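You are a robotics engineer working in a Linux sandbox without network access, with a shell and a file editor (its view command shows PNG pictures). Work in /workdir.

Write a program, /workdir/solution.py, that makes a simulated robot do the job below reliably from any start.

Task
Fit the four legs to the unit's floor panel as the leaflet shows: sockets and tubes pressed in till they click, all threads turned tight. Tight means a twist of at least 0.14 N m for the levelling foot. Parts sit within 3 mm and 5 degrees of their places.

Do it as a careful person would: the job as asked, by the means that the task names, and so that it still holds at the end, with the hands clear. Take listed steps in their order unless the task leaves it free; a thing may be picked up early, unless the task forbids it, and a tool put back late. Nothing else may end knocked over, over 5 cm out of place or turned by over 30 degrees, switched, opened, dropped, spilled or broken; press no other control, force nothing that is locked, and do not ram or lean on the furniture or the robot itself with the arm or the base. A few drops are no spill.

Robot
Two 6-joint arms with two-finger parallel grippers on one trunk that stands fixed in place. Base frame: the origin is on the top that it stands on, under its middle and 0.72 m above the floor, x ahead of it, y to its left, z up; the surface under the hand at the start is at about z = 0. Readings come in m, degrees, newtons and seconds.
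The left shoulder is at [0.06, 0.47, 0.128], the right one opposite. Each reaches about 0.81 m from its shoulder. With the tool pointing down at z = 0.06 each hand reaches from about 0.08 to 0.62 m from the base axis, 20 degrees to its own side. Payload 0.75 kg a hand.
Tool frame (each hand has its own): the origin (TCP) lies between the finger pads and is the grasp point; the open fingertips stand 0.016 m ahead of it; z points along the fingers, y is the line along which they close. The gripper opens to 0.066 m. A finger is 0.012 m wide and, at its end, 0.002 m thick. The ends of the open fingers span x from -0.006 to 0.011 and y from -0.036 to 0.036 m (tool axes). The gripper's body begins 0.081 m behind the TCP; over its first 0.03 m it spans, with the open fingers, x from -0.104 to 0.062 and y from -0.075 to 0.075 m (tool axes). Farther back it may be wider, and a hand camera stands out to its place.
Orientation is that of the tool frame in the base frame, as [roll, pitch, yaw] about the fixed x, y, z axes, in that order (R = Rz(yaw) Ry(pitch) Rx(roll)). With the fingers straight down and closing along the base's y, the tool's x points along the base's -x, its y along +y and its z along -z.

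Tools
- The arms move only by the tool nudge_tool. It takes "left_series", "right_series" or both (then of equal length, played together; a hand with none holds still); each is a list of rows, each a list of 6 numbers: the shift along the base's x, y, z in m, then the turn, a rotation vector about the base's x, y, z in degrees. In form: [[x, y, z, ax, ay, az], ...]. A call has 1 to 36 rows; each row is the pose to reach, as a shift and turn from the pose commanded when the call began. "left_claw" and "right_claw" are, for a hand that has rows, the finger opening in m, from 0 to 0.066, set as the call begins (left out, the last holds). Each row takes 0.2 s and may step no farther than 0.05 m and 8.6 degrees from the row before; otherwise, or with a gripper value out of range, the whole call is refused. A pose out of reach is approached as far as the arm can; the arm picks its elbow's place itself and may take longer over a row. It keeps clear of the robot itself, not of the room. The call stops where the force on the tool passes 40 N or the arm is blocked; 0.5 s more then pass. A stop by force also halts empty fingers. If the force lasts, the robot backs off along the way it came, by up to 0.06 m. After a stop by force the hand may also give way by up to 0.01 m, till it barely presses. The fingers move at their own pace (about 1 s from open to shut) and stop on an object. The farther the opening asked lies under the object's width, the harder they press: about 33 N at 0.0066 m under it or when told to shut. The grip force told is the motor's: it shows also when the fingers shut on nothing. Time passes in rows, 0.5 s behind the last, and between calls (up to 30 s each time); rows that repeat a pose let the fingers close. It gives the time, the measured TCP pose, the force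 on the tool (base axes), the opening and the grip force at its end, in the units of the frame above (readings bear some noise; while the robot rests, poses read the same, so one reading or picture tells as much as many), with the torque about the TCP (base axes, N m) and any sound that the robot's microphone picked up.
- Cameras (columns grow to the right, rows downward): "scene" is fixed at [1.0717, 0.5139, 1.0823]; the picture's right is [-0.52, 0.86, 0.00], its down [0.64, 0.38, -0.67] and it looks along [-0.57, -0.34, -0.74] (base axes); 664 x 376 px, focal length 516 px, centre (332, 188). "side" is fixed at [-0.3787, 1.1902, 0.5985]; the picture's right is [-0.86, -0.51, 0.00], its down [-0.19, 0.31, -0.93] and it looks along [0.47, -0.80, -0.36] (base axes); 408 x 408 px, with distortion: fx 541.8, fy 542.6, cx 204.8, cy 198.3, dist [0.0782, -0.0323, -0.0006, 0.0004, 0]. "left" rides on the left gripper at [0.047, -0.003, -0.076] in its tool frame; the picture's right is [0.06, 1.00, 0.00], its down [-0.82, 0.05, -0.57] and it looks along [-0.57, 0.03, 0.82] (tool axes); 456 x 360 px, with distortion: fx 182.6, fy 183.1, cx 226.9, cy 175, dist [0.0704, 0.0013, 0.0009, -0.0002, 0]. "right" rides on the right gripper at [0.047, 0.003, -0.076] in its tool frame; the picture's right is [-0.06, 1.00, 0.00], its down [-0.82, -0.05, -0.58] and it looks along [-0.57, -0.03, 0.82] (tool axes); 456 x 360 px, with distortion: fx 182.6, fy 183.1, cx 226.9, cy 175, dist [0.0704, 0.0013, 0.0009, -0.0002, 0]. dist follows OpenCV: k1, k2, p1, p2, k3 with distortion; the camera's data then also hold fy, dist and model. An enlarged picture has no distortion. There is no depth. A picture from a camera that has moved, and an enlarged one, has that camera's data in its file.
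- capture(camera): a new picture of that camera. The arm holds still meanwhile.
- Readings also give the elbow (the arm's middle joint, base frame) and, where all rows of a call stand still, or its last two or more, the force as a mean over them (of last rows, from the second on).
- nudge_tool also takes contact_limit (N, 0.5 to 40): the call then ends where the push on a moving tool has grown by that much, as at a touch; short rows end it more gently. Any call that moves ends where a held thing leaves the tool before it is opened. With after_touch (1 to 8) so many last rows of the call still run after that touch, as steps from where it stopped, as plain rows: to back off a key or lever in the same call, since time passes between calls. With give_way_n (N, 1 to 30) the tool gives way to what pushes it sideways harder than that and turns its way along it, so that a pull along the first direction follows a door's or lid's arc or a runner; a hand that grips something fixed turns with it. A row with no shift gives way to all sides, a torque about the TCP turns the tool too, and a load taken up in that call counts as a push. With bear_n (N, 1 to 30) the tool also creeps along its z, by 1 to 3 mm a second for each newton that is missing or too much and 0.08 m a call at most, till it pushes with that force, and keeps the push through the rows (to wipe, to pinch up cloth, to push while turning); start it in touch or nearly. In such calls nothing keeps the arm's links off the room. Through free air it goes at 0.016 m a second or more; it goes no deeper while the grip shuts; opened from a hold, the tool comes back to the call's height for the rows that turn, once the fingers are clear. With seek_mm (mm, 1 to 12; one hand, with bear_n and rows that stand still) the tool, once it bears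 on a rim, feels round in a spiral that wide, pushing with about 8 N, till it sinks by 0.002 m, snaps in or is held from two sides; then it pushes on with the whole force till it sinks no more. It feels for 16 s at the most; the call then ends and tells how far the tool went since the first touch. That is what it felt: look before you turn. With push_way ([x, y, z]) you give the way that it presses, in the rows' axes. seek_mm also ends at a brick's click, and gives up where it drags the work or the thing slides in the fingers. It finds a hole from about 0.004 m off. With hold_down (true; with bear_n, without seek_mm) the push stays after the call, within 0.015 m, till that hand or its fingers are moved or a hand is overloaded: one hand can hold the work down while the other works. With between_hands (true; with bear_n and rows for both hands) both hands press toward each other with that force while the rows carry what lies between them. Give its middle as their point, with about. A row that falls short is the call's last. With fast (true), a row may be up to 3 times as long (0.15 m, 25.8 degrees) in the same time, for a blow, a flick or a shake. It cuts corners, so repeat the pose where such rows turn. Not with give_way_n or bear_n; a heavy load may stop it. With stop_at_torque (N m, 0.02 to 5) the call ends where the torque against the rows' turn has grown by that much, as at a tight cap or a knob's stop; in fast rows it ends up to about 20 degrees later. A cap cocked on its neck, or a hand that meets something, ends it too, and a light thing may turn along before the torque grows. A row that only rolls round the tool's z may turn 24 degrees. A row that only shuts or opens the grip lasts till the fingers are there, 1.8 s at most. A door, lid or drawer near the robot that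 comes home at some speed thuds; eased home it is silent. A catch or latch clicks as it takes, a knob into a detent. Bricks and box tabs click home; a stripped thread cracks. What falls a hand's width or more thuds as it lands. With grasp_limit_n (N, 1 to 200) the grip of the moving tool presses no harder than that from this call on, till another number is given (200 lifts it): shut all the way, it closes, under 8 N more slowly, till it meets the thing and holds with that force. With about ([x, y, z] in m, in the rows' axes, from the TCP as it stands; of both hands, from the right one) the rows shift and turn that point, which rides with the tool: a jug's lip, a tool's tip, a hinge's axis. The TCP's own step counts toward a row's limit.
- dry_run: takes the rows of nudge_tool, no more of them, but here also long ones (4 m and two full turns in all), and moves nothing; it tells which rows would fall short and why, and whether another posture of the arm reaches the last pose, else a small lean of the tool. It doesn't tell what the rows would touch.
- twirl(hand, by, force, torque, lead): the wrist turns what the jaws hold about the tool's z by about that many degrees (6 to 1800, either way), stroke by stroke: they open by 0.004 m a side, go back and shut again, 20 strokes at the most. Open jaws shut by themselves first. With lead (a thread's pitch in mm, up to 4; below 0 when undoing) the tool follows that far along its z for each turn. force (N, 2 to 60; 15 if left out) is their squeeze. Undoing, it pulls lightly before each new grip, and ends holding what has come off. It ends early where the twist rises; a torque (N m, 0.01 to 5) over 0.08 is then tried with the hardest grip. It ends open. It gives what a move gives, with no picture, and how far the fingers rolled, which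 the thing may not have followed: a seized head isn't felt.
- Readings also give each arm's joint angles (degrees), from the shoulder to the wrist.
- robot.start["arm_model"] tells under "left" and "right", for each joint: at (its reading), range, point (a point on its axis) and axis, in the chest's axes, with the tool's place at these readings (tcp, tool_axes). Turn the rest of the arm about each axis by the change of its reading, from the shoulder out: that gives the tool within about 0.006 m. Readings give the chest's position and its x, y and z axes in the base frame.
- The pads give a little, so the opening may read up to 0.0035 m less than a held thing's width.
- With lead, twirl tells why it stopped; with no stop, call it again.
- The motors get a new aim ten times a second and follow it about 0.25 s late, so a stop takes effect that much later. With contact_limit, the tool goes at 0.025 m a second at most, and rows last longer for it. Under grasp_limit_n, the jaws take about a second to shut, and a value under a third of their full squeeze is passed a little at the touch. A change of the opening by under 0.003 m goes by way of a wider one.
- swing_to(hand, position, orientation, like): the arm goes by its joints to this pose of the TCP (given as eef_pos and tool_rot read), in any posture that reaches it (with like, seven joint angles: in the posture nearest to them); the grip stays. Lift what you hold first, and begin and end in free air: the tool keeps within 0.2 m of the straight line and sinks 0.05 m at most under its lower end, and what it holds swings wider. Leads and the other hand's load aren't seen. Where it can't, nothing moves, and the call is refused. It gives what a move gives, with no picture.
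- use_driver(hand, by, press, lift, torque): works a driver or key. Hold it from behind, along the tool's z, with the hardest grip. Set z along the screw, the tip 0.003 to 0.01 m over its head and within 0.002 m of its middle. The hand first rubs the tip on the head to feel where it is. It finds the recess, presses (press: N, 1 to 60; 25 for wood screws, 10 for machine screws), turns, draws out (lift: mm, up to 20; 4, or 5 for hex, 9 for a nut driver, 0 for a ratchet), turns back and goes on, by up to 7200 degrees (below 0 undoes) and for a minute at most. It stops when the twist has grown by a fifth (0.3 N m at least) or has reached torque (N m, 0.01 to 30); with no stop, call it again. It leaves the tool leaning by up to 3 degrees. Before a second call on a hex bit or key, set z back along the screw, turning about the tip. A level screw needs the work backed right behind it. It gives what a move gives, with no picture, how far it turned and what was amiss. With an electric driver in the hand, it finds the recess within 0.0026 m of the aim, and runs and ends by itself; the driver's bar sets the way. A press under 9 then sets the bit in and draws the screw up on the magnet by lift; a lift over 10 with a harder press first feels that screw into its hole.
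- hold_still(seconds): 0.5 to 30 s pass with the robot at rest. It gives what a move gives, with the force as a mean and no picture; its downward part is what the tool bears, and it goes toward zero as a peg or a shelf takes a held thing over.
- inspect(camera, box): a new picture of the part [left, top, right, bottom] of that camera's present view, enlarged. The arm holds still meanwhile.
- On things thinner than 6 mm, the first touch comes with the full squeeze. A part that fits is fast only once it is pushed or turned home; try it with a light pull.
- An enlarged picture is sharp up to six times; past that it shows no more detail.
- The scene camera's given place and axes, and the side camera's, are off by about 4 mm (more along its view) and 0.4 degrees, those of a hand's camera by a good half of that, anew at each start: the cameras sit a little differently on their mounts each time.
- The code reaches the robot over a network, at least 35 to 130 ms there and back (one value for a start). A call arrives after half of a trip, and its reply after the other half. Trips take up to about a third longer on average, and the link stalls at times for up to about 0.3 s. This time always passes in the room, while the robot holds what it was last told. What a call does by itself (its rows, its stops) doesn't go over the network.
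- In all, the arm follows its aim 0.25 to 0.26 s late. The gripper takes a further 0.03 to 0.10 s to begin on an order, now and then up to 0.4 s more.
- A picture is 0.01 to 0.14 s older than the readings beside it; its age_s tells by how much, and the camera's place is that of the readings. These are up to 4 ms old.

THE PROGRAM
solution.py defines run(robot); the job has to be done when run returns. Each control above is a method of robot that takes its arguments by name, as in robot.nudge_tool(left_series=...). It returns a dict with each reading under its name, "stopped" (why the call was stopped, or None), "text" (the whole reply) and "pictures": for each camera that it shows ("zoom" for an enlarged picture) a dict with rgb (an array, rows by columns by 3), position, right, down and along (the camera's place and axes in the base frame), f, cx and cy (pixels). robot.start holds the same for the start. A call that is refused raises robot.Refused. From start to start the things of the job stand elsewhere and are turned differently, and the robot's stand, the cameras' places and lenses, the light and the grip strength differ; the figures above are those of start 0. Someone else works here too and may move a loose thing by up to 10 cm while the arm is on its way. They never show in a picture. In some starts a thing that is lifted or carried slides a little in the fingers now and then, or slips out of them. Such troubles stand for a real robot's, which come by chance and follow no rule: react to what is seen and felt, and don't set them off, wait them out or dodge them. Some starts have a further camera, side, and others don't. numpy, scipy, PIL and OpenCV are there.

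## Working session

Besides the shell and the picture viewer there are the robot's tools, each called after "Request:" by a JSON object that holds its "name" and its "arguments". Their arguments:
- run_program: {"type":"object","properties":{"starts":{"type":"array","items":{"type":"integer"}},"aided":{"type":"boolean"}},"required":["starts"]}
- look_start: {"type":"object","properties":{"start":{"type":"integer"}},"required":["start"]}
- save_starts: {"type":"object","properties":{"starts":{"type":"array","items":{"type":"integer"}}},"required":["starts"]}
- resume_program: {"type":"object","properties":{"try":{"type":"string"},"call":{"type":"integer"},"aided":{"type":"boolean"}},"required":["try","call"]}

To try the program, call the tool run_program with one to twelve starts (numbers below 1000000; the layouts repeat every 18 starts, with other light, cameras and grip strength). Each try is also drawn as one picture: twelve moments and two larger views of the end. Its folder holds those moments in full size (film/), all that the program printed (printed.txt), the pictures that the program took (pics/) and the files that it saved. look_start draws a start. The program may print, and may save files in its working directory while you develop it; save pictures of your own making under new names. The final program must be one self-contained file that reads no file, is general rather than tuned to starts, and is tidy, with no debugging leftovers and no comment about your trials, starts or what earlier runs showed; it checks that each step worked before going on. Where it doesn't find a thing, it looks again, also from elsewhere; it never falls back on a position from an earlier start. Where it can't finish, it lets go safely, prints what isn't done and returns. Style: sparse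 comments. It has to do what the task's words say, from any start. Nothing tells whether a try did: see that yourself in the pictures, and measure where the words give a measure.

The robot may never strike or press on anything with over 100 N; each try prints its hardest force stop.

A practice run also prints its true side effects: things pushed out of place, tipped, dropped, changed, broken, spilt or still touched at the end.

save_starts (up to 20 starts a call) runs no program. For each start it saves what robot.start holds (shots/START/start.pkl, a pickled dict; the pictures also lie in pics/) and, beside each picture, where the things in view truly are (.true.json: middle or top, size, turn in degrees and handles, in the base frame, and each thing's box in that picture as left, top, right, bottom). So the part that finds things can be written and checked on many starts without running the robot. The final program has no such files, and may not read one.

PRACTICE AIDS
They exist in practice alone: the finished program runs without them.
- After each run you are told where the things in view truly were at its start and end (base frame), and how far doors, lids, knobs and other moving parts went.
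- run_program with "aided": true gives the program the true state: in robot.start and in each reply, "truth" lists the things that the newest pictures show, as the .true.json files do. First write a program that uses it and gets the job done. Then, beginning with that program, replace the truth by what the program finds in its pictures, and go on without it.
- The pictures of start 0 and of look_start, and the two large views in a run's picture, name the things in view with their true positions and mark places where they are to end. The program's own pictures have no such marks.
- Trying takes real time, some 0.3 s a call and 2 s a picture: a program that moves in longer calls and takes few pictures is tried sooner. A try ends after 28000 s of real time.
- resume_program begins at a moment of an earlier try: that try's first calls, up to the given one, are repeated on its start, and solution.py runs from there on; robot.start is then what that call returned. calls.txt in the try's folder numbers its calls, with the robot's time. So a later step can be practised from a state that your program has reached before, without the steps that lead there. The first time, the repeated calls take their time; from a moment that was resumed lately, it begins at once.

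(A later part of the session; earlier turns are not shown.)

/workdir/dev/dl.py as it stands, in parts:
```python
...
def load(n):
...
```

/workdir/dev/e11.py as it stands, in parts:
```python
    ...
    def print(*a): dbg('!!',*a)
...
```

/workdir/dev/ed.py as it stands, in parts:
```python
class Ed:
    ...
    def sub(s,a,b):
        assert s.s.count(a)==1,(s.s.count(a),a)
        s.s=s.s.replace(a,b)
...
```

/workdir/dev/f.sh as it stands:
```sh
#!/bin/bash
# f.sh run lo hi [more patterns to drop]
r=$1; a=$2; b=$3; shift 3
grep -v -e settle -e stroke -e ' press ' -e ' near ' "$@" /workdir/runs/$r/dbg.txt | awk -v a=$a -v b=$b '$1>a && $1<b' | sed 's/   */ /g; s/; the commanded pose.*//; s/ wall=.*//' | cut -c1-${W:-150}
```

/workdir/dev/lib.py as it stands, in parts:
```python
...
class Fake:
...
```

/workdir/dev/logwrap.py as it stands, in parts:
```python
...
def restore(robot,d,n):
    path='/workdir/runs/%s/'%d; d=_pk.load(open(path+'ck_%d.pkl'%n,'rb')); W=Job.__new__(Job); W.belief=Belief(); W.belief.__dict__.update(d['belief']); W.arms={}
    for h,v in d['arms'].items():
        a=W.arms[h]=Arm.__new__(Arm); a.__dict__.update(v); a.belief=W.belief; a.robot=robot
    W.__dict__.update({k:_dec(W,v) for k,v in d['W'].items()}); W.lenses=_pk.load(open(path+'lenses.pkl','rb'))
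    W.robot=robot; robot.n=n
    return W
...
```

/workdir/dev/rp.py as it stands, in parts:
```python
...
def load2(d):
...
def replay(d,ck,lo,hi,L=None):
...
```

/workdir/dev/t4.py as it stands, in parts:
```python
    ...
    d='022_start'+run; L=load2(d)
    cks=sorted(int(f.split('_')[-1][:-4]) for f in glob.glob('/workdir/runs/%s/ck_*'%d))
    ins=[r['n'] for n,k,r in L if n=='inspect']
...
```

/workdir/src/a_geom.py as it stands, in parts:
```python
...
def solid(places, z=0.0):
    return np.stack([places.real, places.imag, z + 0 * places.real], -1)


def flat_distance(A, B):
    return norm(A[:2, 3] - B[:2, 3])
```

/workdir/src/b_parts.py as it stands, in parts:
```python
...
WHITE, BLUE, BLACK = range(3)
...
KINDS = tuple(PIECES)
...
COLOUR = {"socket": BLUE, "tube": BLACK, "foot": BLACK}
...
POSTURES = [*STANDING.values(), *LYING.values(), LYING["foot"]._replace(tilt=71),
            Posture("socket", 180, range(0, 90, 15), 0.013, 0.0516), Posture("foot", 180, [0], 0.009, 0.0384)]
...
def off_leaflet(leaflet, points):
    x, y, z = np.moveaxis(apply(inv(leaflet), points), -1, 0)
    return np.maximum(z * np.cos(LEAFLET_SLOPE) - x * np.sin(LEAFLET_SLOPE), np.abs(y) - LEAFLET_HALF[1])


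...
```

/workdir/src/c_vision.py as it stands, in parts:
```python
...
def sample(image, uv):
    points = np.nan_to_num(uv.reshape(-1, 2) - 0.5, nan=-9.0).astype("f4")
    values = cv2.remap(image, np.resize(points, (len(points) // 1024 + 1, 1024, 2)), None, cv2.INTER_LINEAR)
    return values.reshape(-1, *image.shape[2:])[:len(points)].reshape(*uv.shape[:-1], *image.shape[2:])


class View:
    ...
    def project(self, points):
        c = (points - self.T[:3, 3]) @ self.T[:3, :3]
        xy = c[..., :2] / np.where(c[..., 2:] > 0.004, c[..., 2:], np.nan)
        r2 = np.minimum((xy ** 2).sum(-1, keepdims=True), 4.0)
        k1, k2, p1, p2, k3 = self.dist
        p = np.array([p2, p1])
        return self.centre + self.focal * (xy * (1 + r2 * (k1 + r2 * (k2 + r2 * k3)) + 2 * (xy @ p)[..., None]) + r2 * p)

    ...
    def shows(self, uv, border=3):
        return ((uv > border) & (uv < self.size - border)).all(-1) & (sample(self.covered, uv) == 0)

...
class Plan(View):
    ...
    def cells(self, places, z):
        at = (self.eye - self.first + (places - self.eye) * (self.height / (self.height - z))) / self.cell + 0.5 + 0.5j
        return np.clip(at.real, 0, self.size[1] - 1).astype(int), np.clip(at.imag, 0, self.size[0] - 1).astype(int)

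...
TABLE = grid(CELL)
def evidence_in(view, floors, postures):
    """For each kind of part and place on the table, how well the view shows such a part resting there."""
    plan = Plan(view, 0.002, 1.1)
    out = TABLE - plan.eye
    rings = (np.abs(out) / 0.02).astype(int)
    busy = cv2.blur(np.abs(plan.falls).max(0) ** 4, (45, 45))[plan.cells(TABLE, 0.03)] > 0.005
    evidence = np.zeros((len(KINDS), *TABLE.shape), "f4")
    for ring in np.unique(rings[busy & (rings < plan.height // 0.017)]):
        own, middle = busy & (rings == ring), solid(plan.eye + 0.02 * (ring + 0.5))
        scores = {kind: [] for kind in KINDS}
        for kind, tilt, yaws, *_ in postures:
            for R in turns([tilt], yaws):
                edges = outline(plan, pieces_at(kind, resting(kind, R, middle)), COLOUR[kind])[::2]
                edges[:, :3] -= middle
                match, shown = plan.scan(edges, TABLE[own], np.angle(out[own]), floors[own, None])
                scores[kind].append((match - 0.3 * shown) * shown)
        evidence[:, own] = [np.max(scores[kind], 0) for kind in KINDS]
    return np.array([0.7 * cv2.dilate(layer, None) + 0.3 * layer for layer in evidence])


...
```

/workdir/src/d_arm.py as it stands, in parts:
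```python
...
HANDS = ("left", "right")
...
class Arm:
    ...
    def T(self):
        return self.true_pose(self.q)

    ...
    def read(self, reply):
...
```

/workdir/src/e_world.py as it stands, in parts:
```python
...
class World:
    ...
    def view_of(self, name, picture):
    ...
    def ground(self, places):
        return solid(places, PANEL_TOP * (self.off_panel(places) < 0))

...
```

```bash
cd /workdir/dev; W=260 ./f.sh 024_start14554 0 100000 | head -60; python3 - <<'E'
import pickle
s=pickle.load(open('/workdir/shots/0/start.pkl','rb'))
print(s['arm_model']['left']['range'],s['arm_model']['left']['at'])
E
```

```text
61 panel? right False 65 0.84 1.0 [-0.54 -0.9 -1.39 -0.1 0.04 0.05]
61 survey [('t', 0.372, -0.312), ('s', 0.5, -0.268), ('s', 0.556, 0.348), ('t', 0.316, 0.256), ('s', 0.1, 0.016), ('f', 0.112, 0.164), ('f', 0.252, -0.284), ('t', 0.496, -0.396), ('s', 0.288, 0.464), ('t', 0.132, 0.248), ('f', 0.248, -0.372), ('f', 0.12, 0.344
61 CK socket [0.56 0.35] left 2 left t=102
64 option cost 0.76 of 0.76 32 polar [-56.9 0.37 0.04 -15.95 0. 0. ]
68 table fit socket [-0.55 0.23 0.31] tilt 0 0.29
71 gripped 0.0414 [0.18 0.14 1.1 ] 32.3
75 DROP socket 20 [0.3 0.17 0.16]
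75 !! Setback: test drop
135 survey [('t', 0.372, -0.312), ('t', 0.496, -0.396), ('s', 0.1, 0.016), ('s', 0.496, -0.268), ('t', 0.316, 0.256), ('s', 0.284, 0.464), ('f', 0.112, 0.164), ('f', 0.252, -0.284), ('t', 0.132, 0.248), ('f', 0.3, 0.116), ('f', 0.248, -0.372)] leaflet [0.5 0.0
135 !! Setback: test: dropped part not listed
163 panel? left False 35 0.80 0.4 [-0.41 0.12 -0.42 0.04 0. -0.03]
194 survey [('s', 0.1, 0.016), ('t', 0.316, 0.256), ('f', 0.112, 0.164), ('s', 0.5, -0.268), ('t', 0.496, -0.396), ('f', 0.252, -0.284), ('t', 0.372, -0.312), ('t', 0.132, 0.24), ('f', 0.3, 0.116), ('s', 0.284, 0.464), ('f', 0.12, 0.344)] leaflet [0.5 0.06]
194 !! Setback: test: dropped part not listed
253 survey [('t', 0.372, -0.312), ('s', 0.5, -0.268), ('t', 0.316, 0.256), ('s', 0.1, 0.016), ('f', 0.112, 0.164), ('f', 0.252, -0.284), ('t', 0.496, -0.396), ('s', 0.284, 0.464), ('t', 0.132, 0.244), ('f', 0.3, 0.116), ('f', 0.248, -0.372)] leaflet [0.5 0.06]
253 !! Setback: test: dropped part not listed
312 survey [('t', 0.372, -0.312), ('t', 0.496, -0.396), ('s', 0.1, 0.016), ('s', 0.496, -0.268), ('t', 0.316, 0.256), ('s', 0.284, 0.464), ('f', 0.252, -0.284), ('f', 0.112, 0.164), ('f', 0.248, -0.372), ('f', 0.3, 0.116), ('t', 0.132, 0.248)] leaflet [0.5 0.0
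312 !! Setback: test: dropped part not listed
371 survey [('s', 0.1, 0.016), ('t', 0.316, 0.256), ('f', 0.112, 0.164), ('s', 0.5, -0.268), ('t', 0.496, -0.396), ('f', 0.252, -0.284), ('t', 0.372, -0.312), ('t', 0.132, 0.244), ('f', 0.3, 0.116), ('s', 0.284, 0.464), ('f', 0.248, -0.372)] leaflet [0.5 0.06]
371 !! Setback: test: dropped part not listed
430 panel? right False 66 0.84 0.6 [-0.01 -0.09 0.01 -0.01 -0.05 0.04]
430 survey [('t', 0.372, -0.312), ('s', 0.5, -0.268), ('t', 0.316, 0.256), ('s', 0.1, 0.016), ('f', 0.112, 0.164), ('f', 0.252, -0.284), ('t', 0.496, -0.396), ('f', 0.3, 0.116), ('t', 0.132, 0.244), ('s', 0.284, 0.464), ('f', 0.248, -0.372)] leaflet [0.5 0.06]
430 !! Setback: test: dropped part not listed
436 END
[[-175.0, 175.0], [-104.0, 70.0], [0.0, 0.0], [2.0, 178.0], [-175.0, 175.0], [-105.0, 126.0], [-175.0, 175.0]] [50.91, 11.53, 0.0, 74.05, 0.05, 95.7, 50.71]
```

```bash
cd /workdir/dev; W=230 ./f.sh 024_start14535 0 100000 | grep -A45 'DROP tube' | cut -c1-230 | head -70; cat pic2.py lib.py
```

```text
258 DROP tube 20 [ 0.28 -0.06 0.16]
258 !! Setback: test drop
319 survey [('s', 0.524, -0.28), ('f', 0.252, -0.136), ('f', 0.368, 0.352), ('t', 0.464, -0.124), ('s', 0.268, 0.176), ('f', 0.16, -0.132), ('s', 0.252, 0.348), ('s', 0.072, -0.192), ('f', 0.448, 0.468), ('t', 0.168, 0.56), ('t', 
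319 CK tube [ 0.2 -0.06] left 1 left t=634
321 option cost 0.20 of 0.20 0 polar [-75.73 0.55 0.05 30. 0. 0. ]
325 table fit tube [ 40.72 -52.65 5.78] tilt 149 -0.18
326 option cost 0.36 of 0.36 0 polar [-76.04 0.55 0.05 75. 0. 0. ]
330 table fit foot [ -0.44 -10.03 -25.36] tilt 0 -0.28
331 option cost 0.38 of 0.38 0 polar [-75.93 0.54 0.05 -45. 0. 0. ]
335 table fit tube [ 4.2 -11.93 -29.51] tilt 90 -0.09
336 option cost 0.58 of 0.58 0 polar [ -75.93 0.54 0.05 -105. 0. 0. ]
340 table fit tube [ 0.15 -10.83 -30.02] tilt 89 -0.01
340 !! Setback: what looked like a tube is none
347 !! Setback: test: dropped part not listed
393 panel? right False 28 0.78 0.9 [ 0.91 0.32 -0.14 0. -0.06 -0.07]
407 survey [('f', 0.368, 0.352), ('f', 0.252, -0.136), ('s', 0.528, -0.28), ('t', 0.464, -0.124), ('s', 0.268, 0.176), ('f', 0.448, 0.468), ('f', 0.16, -0.132), ('s', 0.252, 0.348), ('t', 0.168, 0.56), ('t', 0.144, 0.332), ('s', 0
407 CK tube [ 0.31 -0.43] right 2 right t=844
408 option cost 4.16 of 4.16 0 polar [ 9.47 0.26 0.05 -15. 0. 0. ]
412 table fit tube [-4.04 -0.5 2.43] tilt 98 -0.11
413 option cost 4.25 of 4.25 0 polar [ 8.58 0.25 0.05 60. 0. 0. ]
417 table fit tube [ -7.26 3.36 -35.15] tilt 97 -0.11
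418 option cost 4.38 of 4.38 0 polar [ 9.47 0.26 0.05 -75. 0. 0. ]
422 table fit tube [0.01 1.45 4.96] tilt 99 -0.08
423 option cost 4.58 of 4.58 0 polar [ 8.58 0.25 0.05 105. 0. 0. ]
426 panel? right False 150 0.65 0.9 [-0.88 0.15 1.04 0.11 0.07 0.08]
428 table fit tube [ -5.51 3.44 -38.4 ] tilt 100 -0.16
428 !! Setback: what looked like a tube is none
435 !! Setback: test: dropped part not listed
496 survey [('t', 0.464, -0.124), ('f', 0.252, -0.136), ('s', 0.268, 0.176), ('f', 0.16, -0.132), ('s', 0.524, -0.28), ('s', 0.252, 0.348), ('s', 0.072, -0.192), ('f', 0.448, 0.468), ('t', 0.148, 0.336), ('t', 0.168, 0.56), ('f', 
496 CK tube [0.48 0.18] left 1 left t=1076
498 option cost 1.55 of 1.55 0 polar [-35.26 0.51 0.05 30. 0. 0. ]
502 table fit foot [-7.55 6.96 4.35] tilt 99 -0.40
503 option cost 1.60 of 1.60 0 polar [ -35.26 0.51 0.05 -120. 0. 0. ]
507 table fit foot [ 11.71 6.44 -29.08] tilt 0 -0.33
508 option cost 1.75 of 1.75 0 polar [-35.26 0.51 0.05 -30. 0. 0. ]
512 table fit foot [ 4.71 10.05 -33.6 ] tilt 0 -0.33
513 option cost 1.96 of 1.96 0 polar [-35.26 0.51 0.05 -75. 0. 0. ]
517 table fit tube [15.82 -9.09 4.96] tilt 1 -0.35
517 !! Setback: what looked like a tube is none
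517 TIME
530 END
from rp import *
# pic2.py cols scale run:n,n,n run:n ...
ims=[]
for a in sys.argv[3:]:
    run,ns=a.split(':'); L=load2(glob.glob('/workdir/runs/'+run.replace('_','_start'))[0].split('/')[-1]); P={r.get('n',i):p for i,(_,_,r) in enumerate(L) for p in r['pictures'].values() if 'file' in p}
    for n in map(int,ns.split(',')):
        n=min(P,key=lambda k:abs(k-n+.1)); im=P[n]['rgb'].copy(); cv2.putText(im,run[4:]+' '+str(n),(5,20),0,.6,(255,0,0),2); ims.append(im)
mont('/tmp/f.png',ims,int(sys.argv[1]),float(sys.argv[2]))
import glob
from dl import *
exec(''.join(open(f).read() for f in sorted(glob.glob('/workdir/src/*.py'))))
class Fake:
    Refused=RuntimeError
    def __init__(s,start): s.start=start
def draw(view,fit=None,k=2,edges=None,gamma=.75):
    im=cv2.resize((255*(view.rgb/255)**gamma).astype('u1'),None,fx=k,fy=k,interpolation=cv2.INTER_CUBIC)
    cs,_=cv2.findContours(cv2.resize(view.covered,None,fx=k,fy=k),cv2.RETR_LIST,cv2.CHAIN_APPROX_NONE); cv2.drawContours(im,cs,-1,(255,0,255),1)
    def dots(uv,m):
        for a,o in zip(uv,m):
            if np.isfinite(a).all() and abs(a).max()<3000: cv2.circle(im,tuple(int(v) for v in a*k),1,(0,255,0) if o else (255,0,0),-1)
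    if fit is not None and hasattr(fit,'uv'): dots(fit.uv,fit.matched)
    if edges is not None: dots(view.project(edges[:,:3]),np.ones(len(edges)))
    return im
_init=Fit.__init__
def _fi(s,view,*a,**k):
    _init(s,view,*a,**k)
    if hasattr(s,'edges'): s.uv=view.project(s.edges[:,:3])
Fit.__init__=_fi
U=np.array([1e3]*3+[180/np.pi]*3)
class Replay:
    Refused=RuntimeError
    def __init__(s,L): s.L=L; s.start=L[0][2]; s.n=0
    def __getattr__(s,name):
        def g(**kw):
            s.n+=1; nm,k,r=s.L[s.n]
            assert nm==name,(s.n,nm,name)
            if 'refused' in r: raise RuntimeError(r['refused'])
            return r
        return g
def views_of(d,upto=10**9):
    L=load(d); W=World(Fake(L[0][2])); V=[W.view_of(c,p) for c,p in L[0][2]['pictures'].items()]; W.spot_panel(V); V=[]
    for n,(name,kw,r) in enumerate(L[1:upto],1):
        if name in('nudge_tool','swing_to') and 'refused' not in r:
            for h in HANDS:
                if h+'_series' in kw or kw.get('hand')==h: W.arms[h].read(r)
        if name=='capture':
            v=W.view_of(kw['camera'],r['pictures'][kw['camera']]); v.good=W.sight_panel(v).good; v.n=n; V.append(v)
    return W,V,L
dbg=print
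```

```bash
cd /workdir/dev; W=200 ./f.sh 024_start14612 0 100000 | grep -A45 'DROP tube' | head -50
```

```text
186 DROP tube 20 [ 0.23 -0.25 0.16]
186 !! Setback: test drop
247 survey [('t', 0.268, 0.22), ('t', 0.468, 0.232), ('f', 0.348, 0.288), ('f', 0.532, -0.336), ('s', 0.44, -0.404), ('f', 0.388, 0.412), ('s', 0.12, 0.352), ('s', 0.392, -0.316), ('t', 0.22, -0.436),
247 CK tube [ 0.27 -0.59] right 3 right t=491
248 option cost 3.83 of 3.83 0 polar [-30.39 0.24 0.05 -75. 0. 0. ]
253 table fit foot [ 9.45 3.72 -20.83] tilt 77 -0.21
254 option cost 3.96 of 3.96 0 polar [-29.56 0.24 0.05 -15. 0. 0. ]
258 table fit tube [ 5.67 6.39 10.91] tilt 99 -0.13
259 option cost 3.98 of 3.98 0 polar [-28.72 0.24 0.05 105. 0. 0. ]
263 table fit foot [ 7.91 4.07 -18.14] tilt 68 -0.18
264 option cost 4.05 of 4.05 0 polar [-27. 0.23 0.05 45. 0. 0. ]
268 table fit tube [11.03 -0.6 -7.74] tilt 80 -0.12
268 !! Setback: what looked like a tube is none
275 !! Setback: test: dropped part not listed
336 survey [('f', 0.348, 0.288), ('s', 0.392, -0.316), ('t', 0.468, 0.232), ('f', 0.532, -0.336), ('s', 0.44, 0.592), ('t', 0.268, 0.22), ('s', 0.12, 0.352), ('s', 0.44, -0.404), ('f', 0.388, 0.412), 
336 CK tube [ 0.5 -0. ] right 3 right t=720
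337 option cost 3.51 of 3.51 0 polar [ 46.89 0.64 0.05 0. -0. -15. ]
341 table fit tube [-16.51 -0.21 18.47] tilt 114 -0.24
342 option cost 4.22 of 4.22 0 polar [ 46.62 0.64 0.05 150. -10. -17.32]
346 table fit foot [ 5.57 5.32 -37.53] tilt 0 -0.28
347 option cost 4.11 of 4.11 0 polar [ 46.89 0.64 0.05 -30. -10. -17.32]
352 table fit tube [37.34 10.49 7.89] tilt 121 -0.32
353 option cost 4.81 of 4.81 0 polar [ 46.62 0.64 0.05 30. 10. -17.32]
357 table fit foot [ -5.28 -12.54 -0.22] tilt 73 -0.21
357 !! Setback: what looked like a tube is none
364 !! Setback: test: dropped part not listed
396 panel? left False 34 0.85 0.9 [-0.77 0.61 -0.57 0.05 0.02 -0.06]
425 survey [('f', 0.532, -0.336), ('s', 0.44, -0.404), ('s', 0.392, -0.316), ('f', 0.388, 0.412), ('f', 0.348, 0.288), ('t', 0.468, 0.232), ('s', 0.44, 0.592), ('t', 0.268, 0.224), ('t', 0.22, -0.436)
425 CK tube [0.49 0.02] left 2 left t=941
427 option cost 2.49 of 2.49 0 polar [-45.91 0.62 0.05 15.02 2.59 -10.41]
431 table fit tube [-10.15 -9.47 14.07] tilt 83 -0.32
432 option cost 2.96 of 2.96 0 polar [ -45.91 0.62 0.05 -149.92 5.01 -10.41]
437 table fit foot [ 10.1 0.82 -29.81] tilt 0 -0.31
438 option cost 3.14 of 3.14 0 polar [-45.91 0.62 0.05 -15.02 -2.59 -10.41]
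442 table fit tube [-6.66 2.28 22.69] tilt 83 -0.33
443 option cost 3.50 of 3.50 0 polar [-45.91 0.62 0.05 30.08 5.01 -10.41]
447 table fit tube [-10.62 -17.38 11.27] tilt 110 -0.34
447 !! Setback: what looked like a tube is none
454 !! Setback: test: dropped part not listed
514 survey [('t', 0.468, 0.232), ('t', 0.268, 0.22), ('f', 0.348, 0.288), ('f', 0.532, -0.336), ('s', 0.44, -0.404), ('f', 0.388, 0.412), ('s', 0.12, 0.352), ('s', 0.392, -0.312), ('t', 0.22, -0.436),
514 CK tube [ 0.16 -0.25] right 3 right t=1175
515 option cost 0.00 of 0.00 0 polar [64.85 0.25 0.05 -0. 0. 0. ]
519 table fit tube [ 2.27 2.07 -27.5 ] tilt 92 0.10
520 option cost 8.58 of 8.58 0.0 polar [ 66.13 0.24 0.02 -70.34 -20.47 -2.78]
523 gripped 0.0334 [-0.95 0. 0.67] 25.2
525 option cost 9.20 of 9.20 0 polar [ 79.1 0.33 0.02 0.15 0.01 -19.93]
```

```bash
cd /workdir/dev; python3 pic2.py 4 0.9 024_14535:325,330,335,340,412,502 024_14612:253,341,519,517 024_14554:83,86; for r in 14535 14612; do grep survey ../runs/024_start$r/dbg.txt | sed "s/[(),']//g"; done
```

```text
61 survey [s 0.524 -0.28 f 0.16 -0.132 f 0.252 -0.132 f 0.368 0.356 t 0.464 -0.124 t 0.376 -0.16 s 0.252 0.348 s 0.072 -0.192 f 0.448 0.468 s 0.232 0.488 t 0.144 0.336 t 0.168 0.56] leaflet [0.51 0.14]
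133 survey [f 0.368 0.352 f 0.252 -0.132 s 0.528 -0.28 t 0.464 -0.124 f 0.164 -0.132 f 0.448 0.468 t 0.376 -0.16 s 0.252 0.348 t 0.168 0.56 t 0.144 0.332 s 0.072 -0.192 s 0.1 0.264] leaflet [0.51 0.14]
203 survey [t 0.376 -0.16 t 0.464 -0.124 f 0.252 -0.132 f 0.164 -0.132 s 0.524 -0.28 s 0.252 0.348 s 0.072 -0.192 f 0.448 0.468 t 0.168 0.56 t 0.144 0.336 f 0.368 0.352 s 0.104 0.204] leaflet [0.51 0.14]
319 survey [s 0.524 -0.28 f 0.252 -0.136 f 0.368 0.352 t 0.464 -0.124 s 0.268 0.176 f 0.16 -0.132 s 0.252 0.348 s 0.072 -0.192 f 0.448 0.468 t 0.168 0.56 t 0.196 -0.064 t 0.144 0.332] leaflet [0.51 0.14]
407 survey [f 0.368 0.352 f 0.252 -0.136 s 0.528 -0.28 t 0.464 -0.124 s 0.268 0.176 f 0.448 0.468 f 0.16 -0.132 s 0.252 0.348 t 0.168 0.56 t 0.144 0.332 s 0.072 -0.188 t 0.312 -0.428] leaflet [0.51 0.14]
496 survey [t 0.464 -0.124 f 0.252 -0.136 s 0.268 0.176 f 0.16 -0.132 s 0.524 -0.28 s 0.252 0.348 s 0.072 -0.192 f 0.448 0.468 t 0.148 0.336 t 0.168 0.56 f 0.368 0.352 t 0.476 0.176] leaflet [0.51 0.14]
61 survey [f 0.352 0.288 s 0.392 -0.316 t 0.472 0.228 f 0.532 -0.336 t 0.268 0.22 f 0.108 -0.292 f 0.388 0.412 s 0.44 -0.404 s 0.156 0.264 s 0.12 0.352 t 0.208 -0.284 t 0.22 -0.436] leaflet [0.53 0.01]
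133 survey [f 0.532 -0.336 s 0.392 -0.316 s 0.44 -0.404 f 0.388 0.412 f 0.348 0.288 t 0.468 0.232 t 0.208 -0.28 t 0.268 0.22 t 0.22 -0.436 s 0.12 0.352 s 0.208 0.132 f 0.108 -0.292] leaflet [0.53 0.01]
247 survey [t 0.268 0.22 t 0.468 0.232 f 0.348 0.288 f 0.532 -0.336 s 0.44 -0.404 f 0.388 0.412 s 0.12 0.352 s 0.392 -0.316 t 0.22 -0.436 f 0.108 -0.292 t 0.268 -0.592 s 0.44 0.592] leaflet [0.53 0.01]
336 survey [f 0.348 0.288 s 0.392 -0.316 t 0.468 0.232 f 0.532 -0.336 s 0.44 0.592 t 0.268 0.22 s 0.12 0.352 s 0.44 -0.404 f 0.388 0.412 t 0.22 -0.436 f 0.108 -0.292 t 0.496 -0.004] leaflet [0.53 0.01]
425 survey [f 0.532 -0.336 s 0.44 -0.404 s 0.392 -0.316 f 0.388 0.412 f 0.348 0.288 t 0.468 0.232 s 0.44 0.592 t 0.268 0.224 t 0.22 -0.436 s 0.12 0.352 t 0.492 0.024 f 0.108 -0.292] leaflet [0.53 0.01]
514 survey [t 0.468 0.232 t 0.268 0.22 f 0.348 0.288 f 0.532 -0.336 s 0.44 -0.404 f 0.388 0.412 s 0.12 0.352 s 0.392 -0.312 t 0.22 -0.436 f 0.108 -0.292 s 0.44 0.592 t 0.164 -0.248] leaflet [0.53 0.01]
```

View /tmp/f.png

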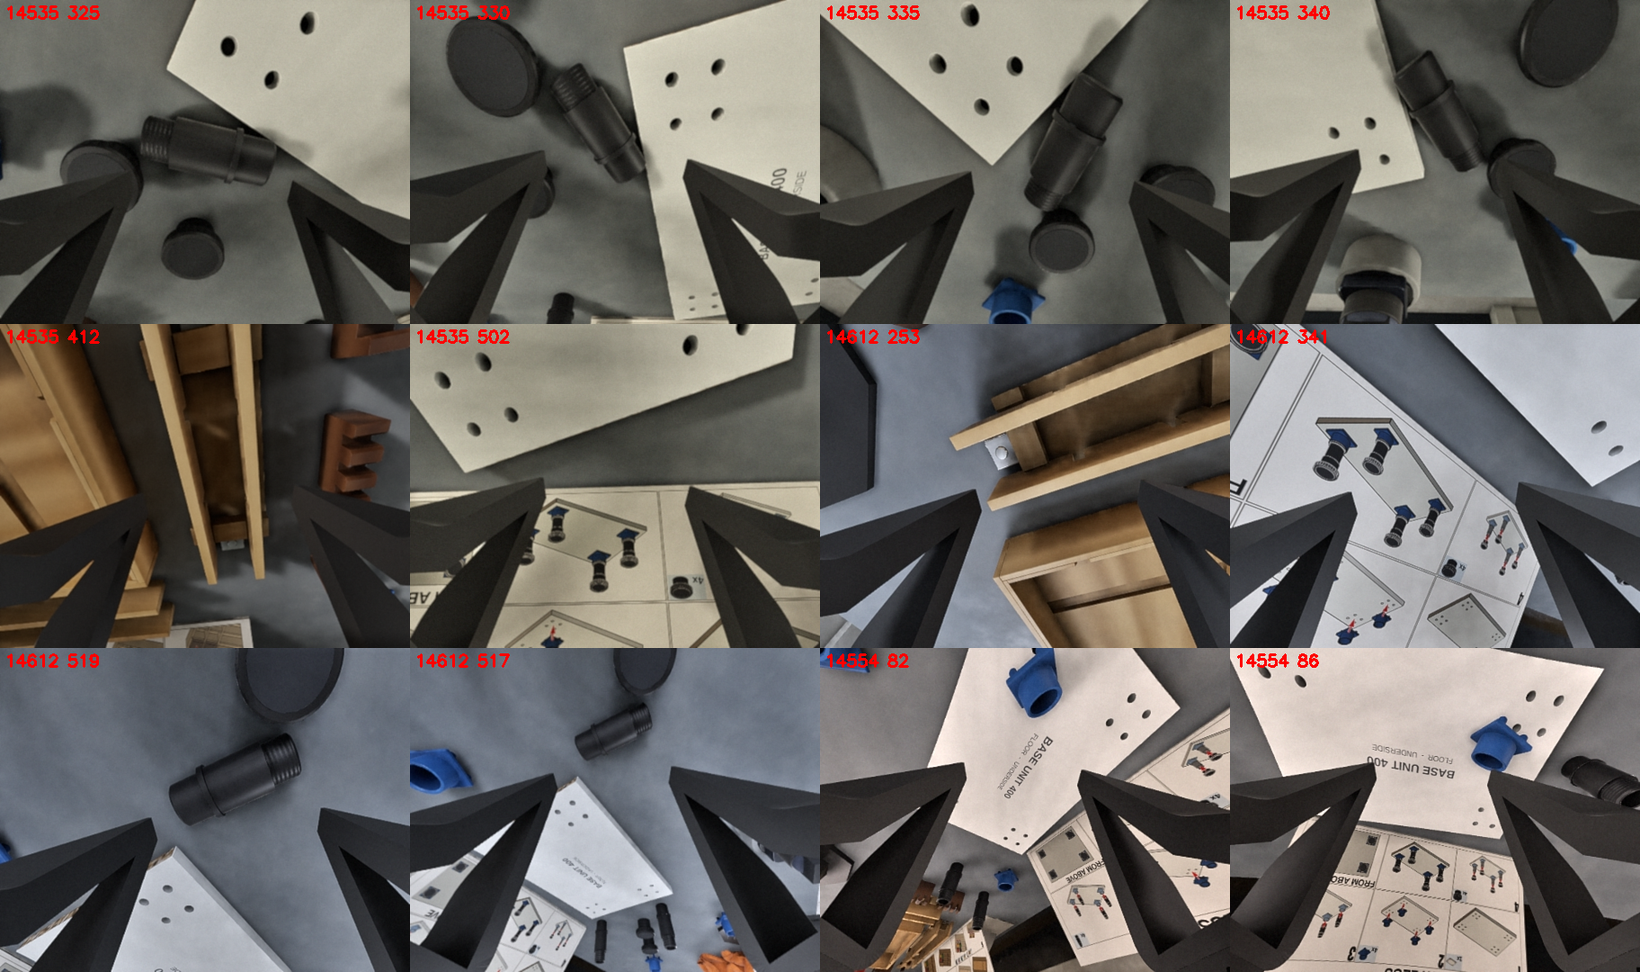

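```bash
cd /workdir/dev; cat > c1.py <<'E'
from rp import *
runs=sorted(glob.glob('/workdir/runs/02[124]_start*'))
for d in runs:
    run=d.split('/')[-1]
    cks=sorted(int(f.split('_')[-1][:-4]) for f in glob.glob(d+'/ck_*'))
    ck=cks[0]
    L=load2(run); W=restore(Fake(None),run,ck); 
    W.sight_panel=lambda v:type('F',(),dict(good=1))
    V=[]
    for name,kw,r in L[1:]:
        if 'refused' in r or r['n']>ck: continue
        if name in('nudge_tool','swing_to'):
            for h in HANDS:
                if h+'_series' in kw or kw.get('hand')==h: W.arms[h].read(r)
        if name=='capture' and r['n']>8 and kw['camera'] in HANDS: V.append(W.view_of(kw['camera'],list(r['pictures'].values())[0]))
    out=run[9:]
    for kinds in (['socket'],['tube','foot']):
        C=[]
        for v in V:
            P=np.array([p.middle for p in W.loose if p.kind in kinds and flat_distance(p.T,v.T)<1.15*v.T[2,3]]).reshape(-1,3)
            if not len(P): continue
            uv=v.project(P); c=sample(cv2.GaussianBlur(v.rgb,(0,0),1.5),uv)[v.shows(uv)]; C+=list(c)
        C=np.array(C); u=np.log((C[:,2]+10)/(C[:,0]+10)); g=C.mean(1)
        out+='  %s u %s g %s'%(kinds[0][0],np.percentile(u,[3,50,97]).round(2),np.percentile(g,[3,50,97]).round())
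    print(out)
E
python3 c1.py
```

```text
10800  s u [0.44 0.78 0.93] g [ 4. 10. 30.]  t u [0.01 0.07 0.09] g [11. 31. 42.]
10819  s u [0.82 1.07 1.2 ] g [10. 16. 33.]  t u [-0.06  0.05  0.08] g [21. 47. 58.]
10838  s u [0.56 0.89 1.16] g [ 7. 24. 61.]  t u [0.   0.12 0.19] g [ 3. 36. 48.]
10857  s u [0.54 0.67 1.01] g [ 5.  7. 26.]  t u [0.02 0.09 0.12] g [11. 31. 53.]
10877  s u [0.71 0.88 1.07] g [ 7. 15. 56.]  t u [-0.03  0.02  0.1 ] g [10. 34. 39.]
10898  s u [0.51 0.78 0.95] g [ 5. 12. 65.]  t u [-0.06  0.01  0.04] g [14. 41. 74.]
10918  s u [0.78 0.94 1.11] g [ 9. 18. 74.]  t u [-0.11 -0.07 -0.01] g [ 3. 31. 62.]
10937  s u [0.5  0.73 1.11] g [ 6.  8. 74.]  t u [0.01 0.09 0.27] g [10. 29. 44.]
10957  s u [0.59 0.73 1.  ] g [ 6.  9. 79.]  t u [0.03 0.09 0.12] g [15. 32. 46.]
10976  s u [0.65 0.77 0.96] g [10. 15. 76.]  t u [-0.07 -0.02  0.03] g [15. 42. 54.]
10995  s u [0.29 0.56 0.84] g [ 5.  8. 22.]  t u [-0.11 -0.06  0.03] g [ 9. 27. 39.]
11014  s u [0.76 1.   1.09] g [12. 18. 66.]  t u [-0.08  0.02  0.14] g [ 9. 20. 47.]
12601  s u [0.72 0.93 1.15] g [10. 14. 28.]  t u [0.06 0.12 0.16] g [14. 42. 64.]
12620  s u [0.55 0.87 1.07] g [ 6. 16. 60.]  t u [-0.03  0.03  0.07] g [ 2. 34. 50.]
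12639  s u [0.52 0.88 0.95] g [ 5. 10. 16.]  t u [-0.05  0.06  0.1 ] g [ 9. 31. 53.]
12659  s u [0.47 0.79 1.06] g [ 5. 15. 62.]  t u [-0.12 -0.01  0.06] g [ 9. 33. 40.]
12678  s u [0.45 0.65 0.88] g [ 5.  9. 75.]  t u [-0.1  -0.07 -0.04] g [11. 29. 44.]
12697  s u [0.74 0.86 1.11] g [ 7. 10. 67.]  t u [0.16 0.22 0.28] g [11. 19. 40.]
12717  s u [0.45 0.69 1.03] g [ 5.  8. 62.]  t u [-0.03  0.01  0.06] g [ 6. 30. 44.]
12738  s u [0.75 0.87 0.98] g [ 8. 11. 16.]  t u [-0.03  0.07  0.11] g [10. 35. 46.]
12757  s u [0.62 0.85 1.05] g [ 7. 12. 92.]  t u [-0.1  -0.02  0.04] g [13. 33. 51.]
12777  s u [0.51 0.7  0.94] g [ 6.  9. 29.]  t u [-0.12  0.02  0.15] g [12. 22. 52.]
12796  s u [0.54 0.73 0.95] g [ 8. 13. 76.]  t u [-0.11 -0.04 -0.01] g [14. 35. 56.]
12815  s u [0.57 0.78 0.96] g [ 6. 10. 59.]  t u [-0.04  0.01  0.08] g [ 2. 34. 48.]
14400  s u [0.56 0.76 0.94] g [ 8. 12. 29.]  t u [-0.16 -0.1  -0.02] g [10. 27. 43.]
14420  s u [0.42 0.76 1.06] g [ 4. 16. 62.]  t u [-0.11 -0.05  0.04] g [ 2. 29. 51.]
14439  s u [0.48 0.94 1.13] g [ 5. 13. 18.]  t u [-0.06 -0.01  0.07] g [11. 34. 48.]
14458  s u [0.59 0.92 1.12] g [ 7. 18. 55.]  t u [0.02 0.06 0.09] g [11. 27. 54.]
14477  s u [0.47 0.75 0.87] g [ 9. 20. 66.]  t u [-0.17 -0.11 -0.08] g [16. 44. 52.]
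14496  s u [0.4  0.83 1.04] g [ 6. 15. 85.]  t u [-0.22 -0.15 -0.02] g [12. 30. 52.]
14516  s u [0.75 0.97 1.11] g [ 9. 15. 60.]  t u [0.03 0.11 0.17] g [14. 46. 67.]
14535  s u [0.51 0.77 1.14] g [ 5.  8. 79.]  t u [-0.08 -0.03  0.06] g [ 5. 37. 55.]
14554  s u [0.7  0.92 1.15] g [10. 29. 57.]  t u [-0.09 -0.    0.09] g [ 5. 35. 51.]
14573  s u [0.68 0.86 1.08] g [ 8. 11. 85.]  t u [0.03 0.11 0.21] g [15. 32. 48.]
14592  s u [0.46 0.54 0.69] g [4. 6. 7.]  t u [-0.06  0.01  0.05] g [12. 36. 59.]
14612  s u [0.87 1.03 1.18] g [11. 19. 62.]  t u [0.07 0.15 0.18] g [ 8. 44. 56.]
```

```bash
cd /workdir/dev; cp -r ../src src_v6; cat ed.py; python3 - <<'E'
from ed import Ed
with Ed('c_vision') as e:
    e.sub('''    evidence = np.zeros((len(KINDS), *TABLE.shape), "f4")
''','''    red, _, blue = cv2.blur(plan.rgb, (7, 7))[plan.cells(TABLE, floors + 0.02)].transpose(2, 0, 1) + 10
    blueness = np.log(blue / red)
    tint = {BLUE: (blueness - 0.25) / 0.15, BLACK: np.minimum((0.5 - np.abs(blueness)) / 0.15, (150 - red) / 50)}
    evidence = np.zeros((len(KINDS), *TABLE.shape), "f4")
''')
    e.sub("scores[kind].append((match - 0.3 * shown) * shown)","scores[kind].append((match * np.clip(tint[COLOUR[kind]][own], 0.5, 1) - 0.3 * shown) * shown)")
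E
cat > t6.py <<'E'
from rp import *
import time
def peaks(W,V):
    evidence = sum(evidence_in(view, W.ground(TABLE)[..., 2], W.postures) for view in V)
    if W.clutter is not None: evidence *= (1 - 0.4 * W.clutter) * (off_leaflet(W.leaflet, solid(TABLE)) > 0)
    out=[]
    for _ in range(15):
        l,i,j=np.unravel_index(evidence.argmax(), evidence.shape); near=np.abs(TABLE-TABLE[i,j])<0.038
        other=max(evidence[k][near].max() for k in range(3) if k!=l)
        out.append('%s(%.2f,%.2f)%.2f/%.1f'%(KINDS[l][0],TABLE[i,j].real,TABLE[i,j].imag,evidence[l,i,j],other)); evidence[:,near]=0
    return ' '.join(out)
for a in sys.argv[1:]:
    run,n=a.split(':'); n=int(n); run=run.replace('_','_start')
    cks=sorted(int(f.split('_')[-1][:-4]) for f in glob.glob('/workdir/runs/%s/ck_*'%run)); ck=min(cks,key=lambda k:abs(k-n))
    W,V,L=replay(run,ck,n-54,n)
    V=[v for v in V if v.T[2,3]>0.33]; t=time.time()
    if n<70: W.clutter=None
    else: W.postures=POSTURES
    print(a,len(V),peaks(W,V),'%.0f s'%(time.time()-t))
E
(python3 t6.py 024_14535:319 024_14612:247 024_14554:135 021_10877:61 > /tmp/a.txt &  python3 t6.py 024_14535:407 024_14612:336 022_12697:61 024_14496:61 > /tmp/b.txt; wait); cat /tmp/a.txt /tmp/b.txt
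```

```text
class Ed:
    def __init__(s,name): s.p='/workdir/src/'+name+'.py'; s.s=open(s.p).read()
    def __enter__(s): return s
    def __exit__(s,t,*a):
        if t is None: open(s.p,'w').write(s.s)
    def sub(s,a,b):
        assert s.s.count(a)==1,(s.s.count(a),a)
        s.s=s.s.replace(a,b)
    def span(s,a,b,new):
        "replace from the start of a to the start of b"
        assert s.s.count(a)==1,(s.s.count(a),a)
        i=s.s.index(a); j=s.s.index(b,i+1) if b else len(s.s)
        s.s=s.s[:i]+new+s.s[j:]
024_14535:319 20 s(0.52,-0.28)2.56/-0.0 f(0.25,-0.14)1.87/0.0 f(0.37,0.35)1.67/0.0 t(0.46,-0.12)1.53/0.5 s(0.27,0.18)1.44/0.1 f(0.16,-0.13)1.32/0.1 s(0.25,0.35)1.23/-0.1 f(0.45,0.47)1.11/0.0 s(0.07,-0.19)1.08/-0.0 t(0.20,-0.06)0.93/0.1 t(0.17,0.56)0.90/0.3 t(0.14,0.33)0.83/0.3 t(0.49,0.12)0.41/0.1 t(0.40,-0.43)0.33/0.1 t(0.48,0.17)0.32/0.1 75 s
024_14612:247 20 t(0.27,0.22)2.50/0.8 t(0.47,0.23)2.46/0.7 f(0.35,0.29)1.73/-0.0 f(0.54,-0.34)1.43/0.0 s(0.44,-0.40)1.25/-0.2 f(0.39,0.41)1.16/-0.1 s(0.12,0.35)1.02/0.0 s(0.39,-0.32)0.94/-0.2 t(0.22,-0.44)0.77/0.3 f(0.11,-0.29)0.70/0.1 s(0.44,0.59)0.46/-0.1 t(0.16,-0.25)0.44/0.1 t(0.50,-0.14)0.40/-0.0 t(0.50,-0.10)0.39/-0.0 t(0.50,-0.05)0.35/0.2 71 s
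024_14554:135 20 t(0.37,-0.31)2.16/0.7 t(0.50,-0.40)1.87/0.6 s(0.10,0.02)1.61/-0.4 s(0.50,-0.27)1.39/-0.2 t(0.32,0.26)1.21/0.4 s(0.28,0.46)1.08/-0.1 f(0.11,0.16)0.98/0.1 f(0.25,-0.28)0.97/0.1 t(0.13,0.25)0.79/0.3 f(0.25,-0.37)0.68/0.0 f(0.12,0.34)0.54/0.0 t(0.49,0.07)0.52/0.1 s(0.30,0.12)0.45/-0.1 t(0.49,0.03)0.41/-0.0 t(0.49,0.11)0.38/0.1 67 s
021_10877:61 20 f(0.38,0.31)2.63/-0.4 f(0.46,-0.20)2.44/-0.1 s(0.34,-0.34)2.02/-0.7 s(0.45,-0.33)1.91/-0.6 s(0.54,0.35)1.87/-0.7 f(0.29,0.36)1.61/-0.2 t(0.30,-0.15)1.60/0.1 f(0.26,-0.29)1.51/-0.2 t(0.40,0.49)1.29/0.2 t(0.17,-0.32)1.00/0.1 s(0.20,0.22)0.98/-0.2 t(0.29,0.48)0.93/0.2 t(0.10,0.40)0.05/0.0 t(0.23,-0.53)0.04/-0.2 t(0.02,0.38)0.03/0.0 10 s
024_14535:407 20 f(0.37,0.35)2.47/-0.0 f(0.25,-0.14)2.02/0.0 s(0.52,-0.28)1.90/0.0 t(0.46,-0.12)1.66/0.5 s(0.27,0.18)1.59/0.2 f(0.16,-0.13)1.10/0.1 f(0.45,0.47)1.09/0.1 s(0.25,0.35)1.01/-0.0 t(0.17,0.56)0.93/0.3 t(0.14,0.33)0.88/0.2 t(0.20,-0.06)0.84/0.0 s(0.07,-0.19)0.67/0.0 t(0.49,0.13)0.38/0.1 t(0.40,-0.43)0.26/-0.0 t(0.08,0.10)0.24/-0.0 75 s
024_14612:336 20 f(0.35,0.29)2.86/-0.2 s(0.39,-0.32)2.77/-0.3 t(0.47,0.23)2.47/0.9 f(0.53,-0.34)2.09/-0.0 s(0.44,0.59)1.34/-0.2 t(0.27,0.22)1.17/0.5 s(0.12,0.35)0.95/0.0 s(0.44,-0.40)0.90/-0.2 f(0.39,0.41)0.86/-0.0 t(0.22,-0.44)0.82/0.3 f(0.11,-0.29)0.71/-0.0 t(0.50,0.00)0.63/-0.0 t(0.50,-0.13)0.42/0.2 t(0.50,-0.04)0.41/0.1 t(0.16,-0.26)0.37/0.0 72 s
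022_12697:61 20 t(0.40,-0.30)3.19/0.5 t(0.46,0.26)2.39/0.3 t(0.44,0.10)1.99/0.0 s(0.44,-0.17)1.73/-0.4 f(0.14,-0.24)1.38/0.0 s(0.26,-0.26)1.29/-0.4 t(0.56,-0.24)1.22/0.3 s(0.38,0.36)1.21/-0.3 f(0.48,0.38)1.15/-0.0 f(0.26,0.34)1.13/-0.1 f(0.26,-0.35)1.00/-0.2 s(0.13,0.29)0.74/-0.3 t(0.38,-0.53)0.15/-0.2 t(0.11,-0.40)0.06/-0.0 t(0.02,0.38)0.04/0.0 10 s
024_14496:61 20 s(0.46,0.32)2.23/-0.4 t(0.35,0.32)2.14/0.3 f(0.45,-0.27)2.12/-0.4 t(0.28,0.38)1.74/0.3 s(0.22,-0.16)1.49/-0.3 t(0.30,-0.22)1.48/0.3 t(0.34,-0.15)1.46/0.0 s(0.42,-0.36)1.45/-0.3 f(0.54,0.44)1.32/-0.0 s(0.19,0.39)1.14/-0.1 f(0.20,0.29)0.88/-0.1 f(0.14,-0.33)0.79/0.1 t(0.23,-0.53)0.19/-0.3 f(0.24,-0.59)0.19/0.0 t(0.02,0.38)0.04/0.0 10 s
```

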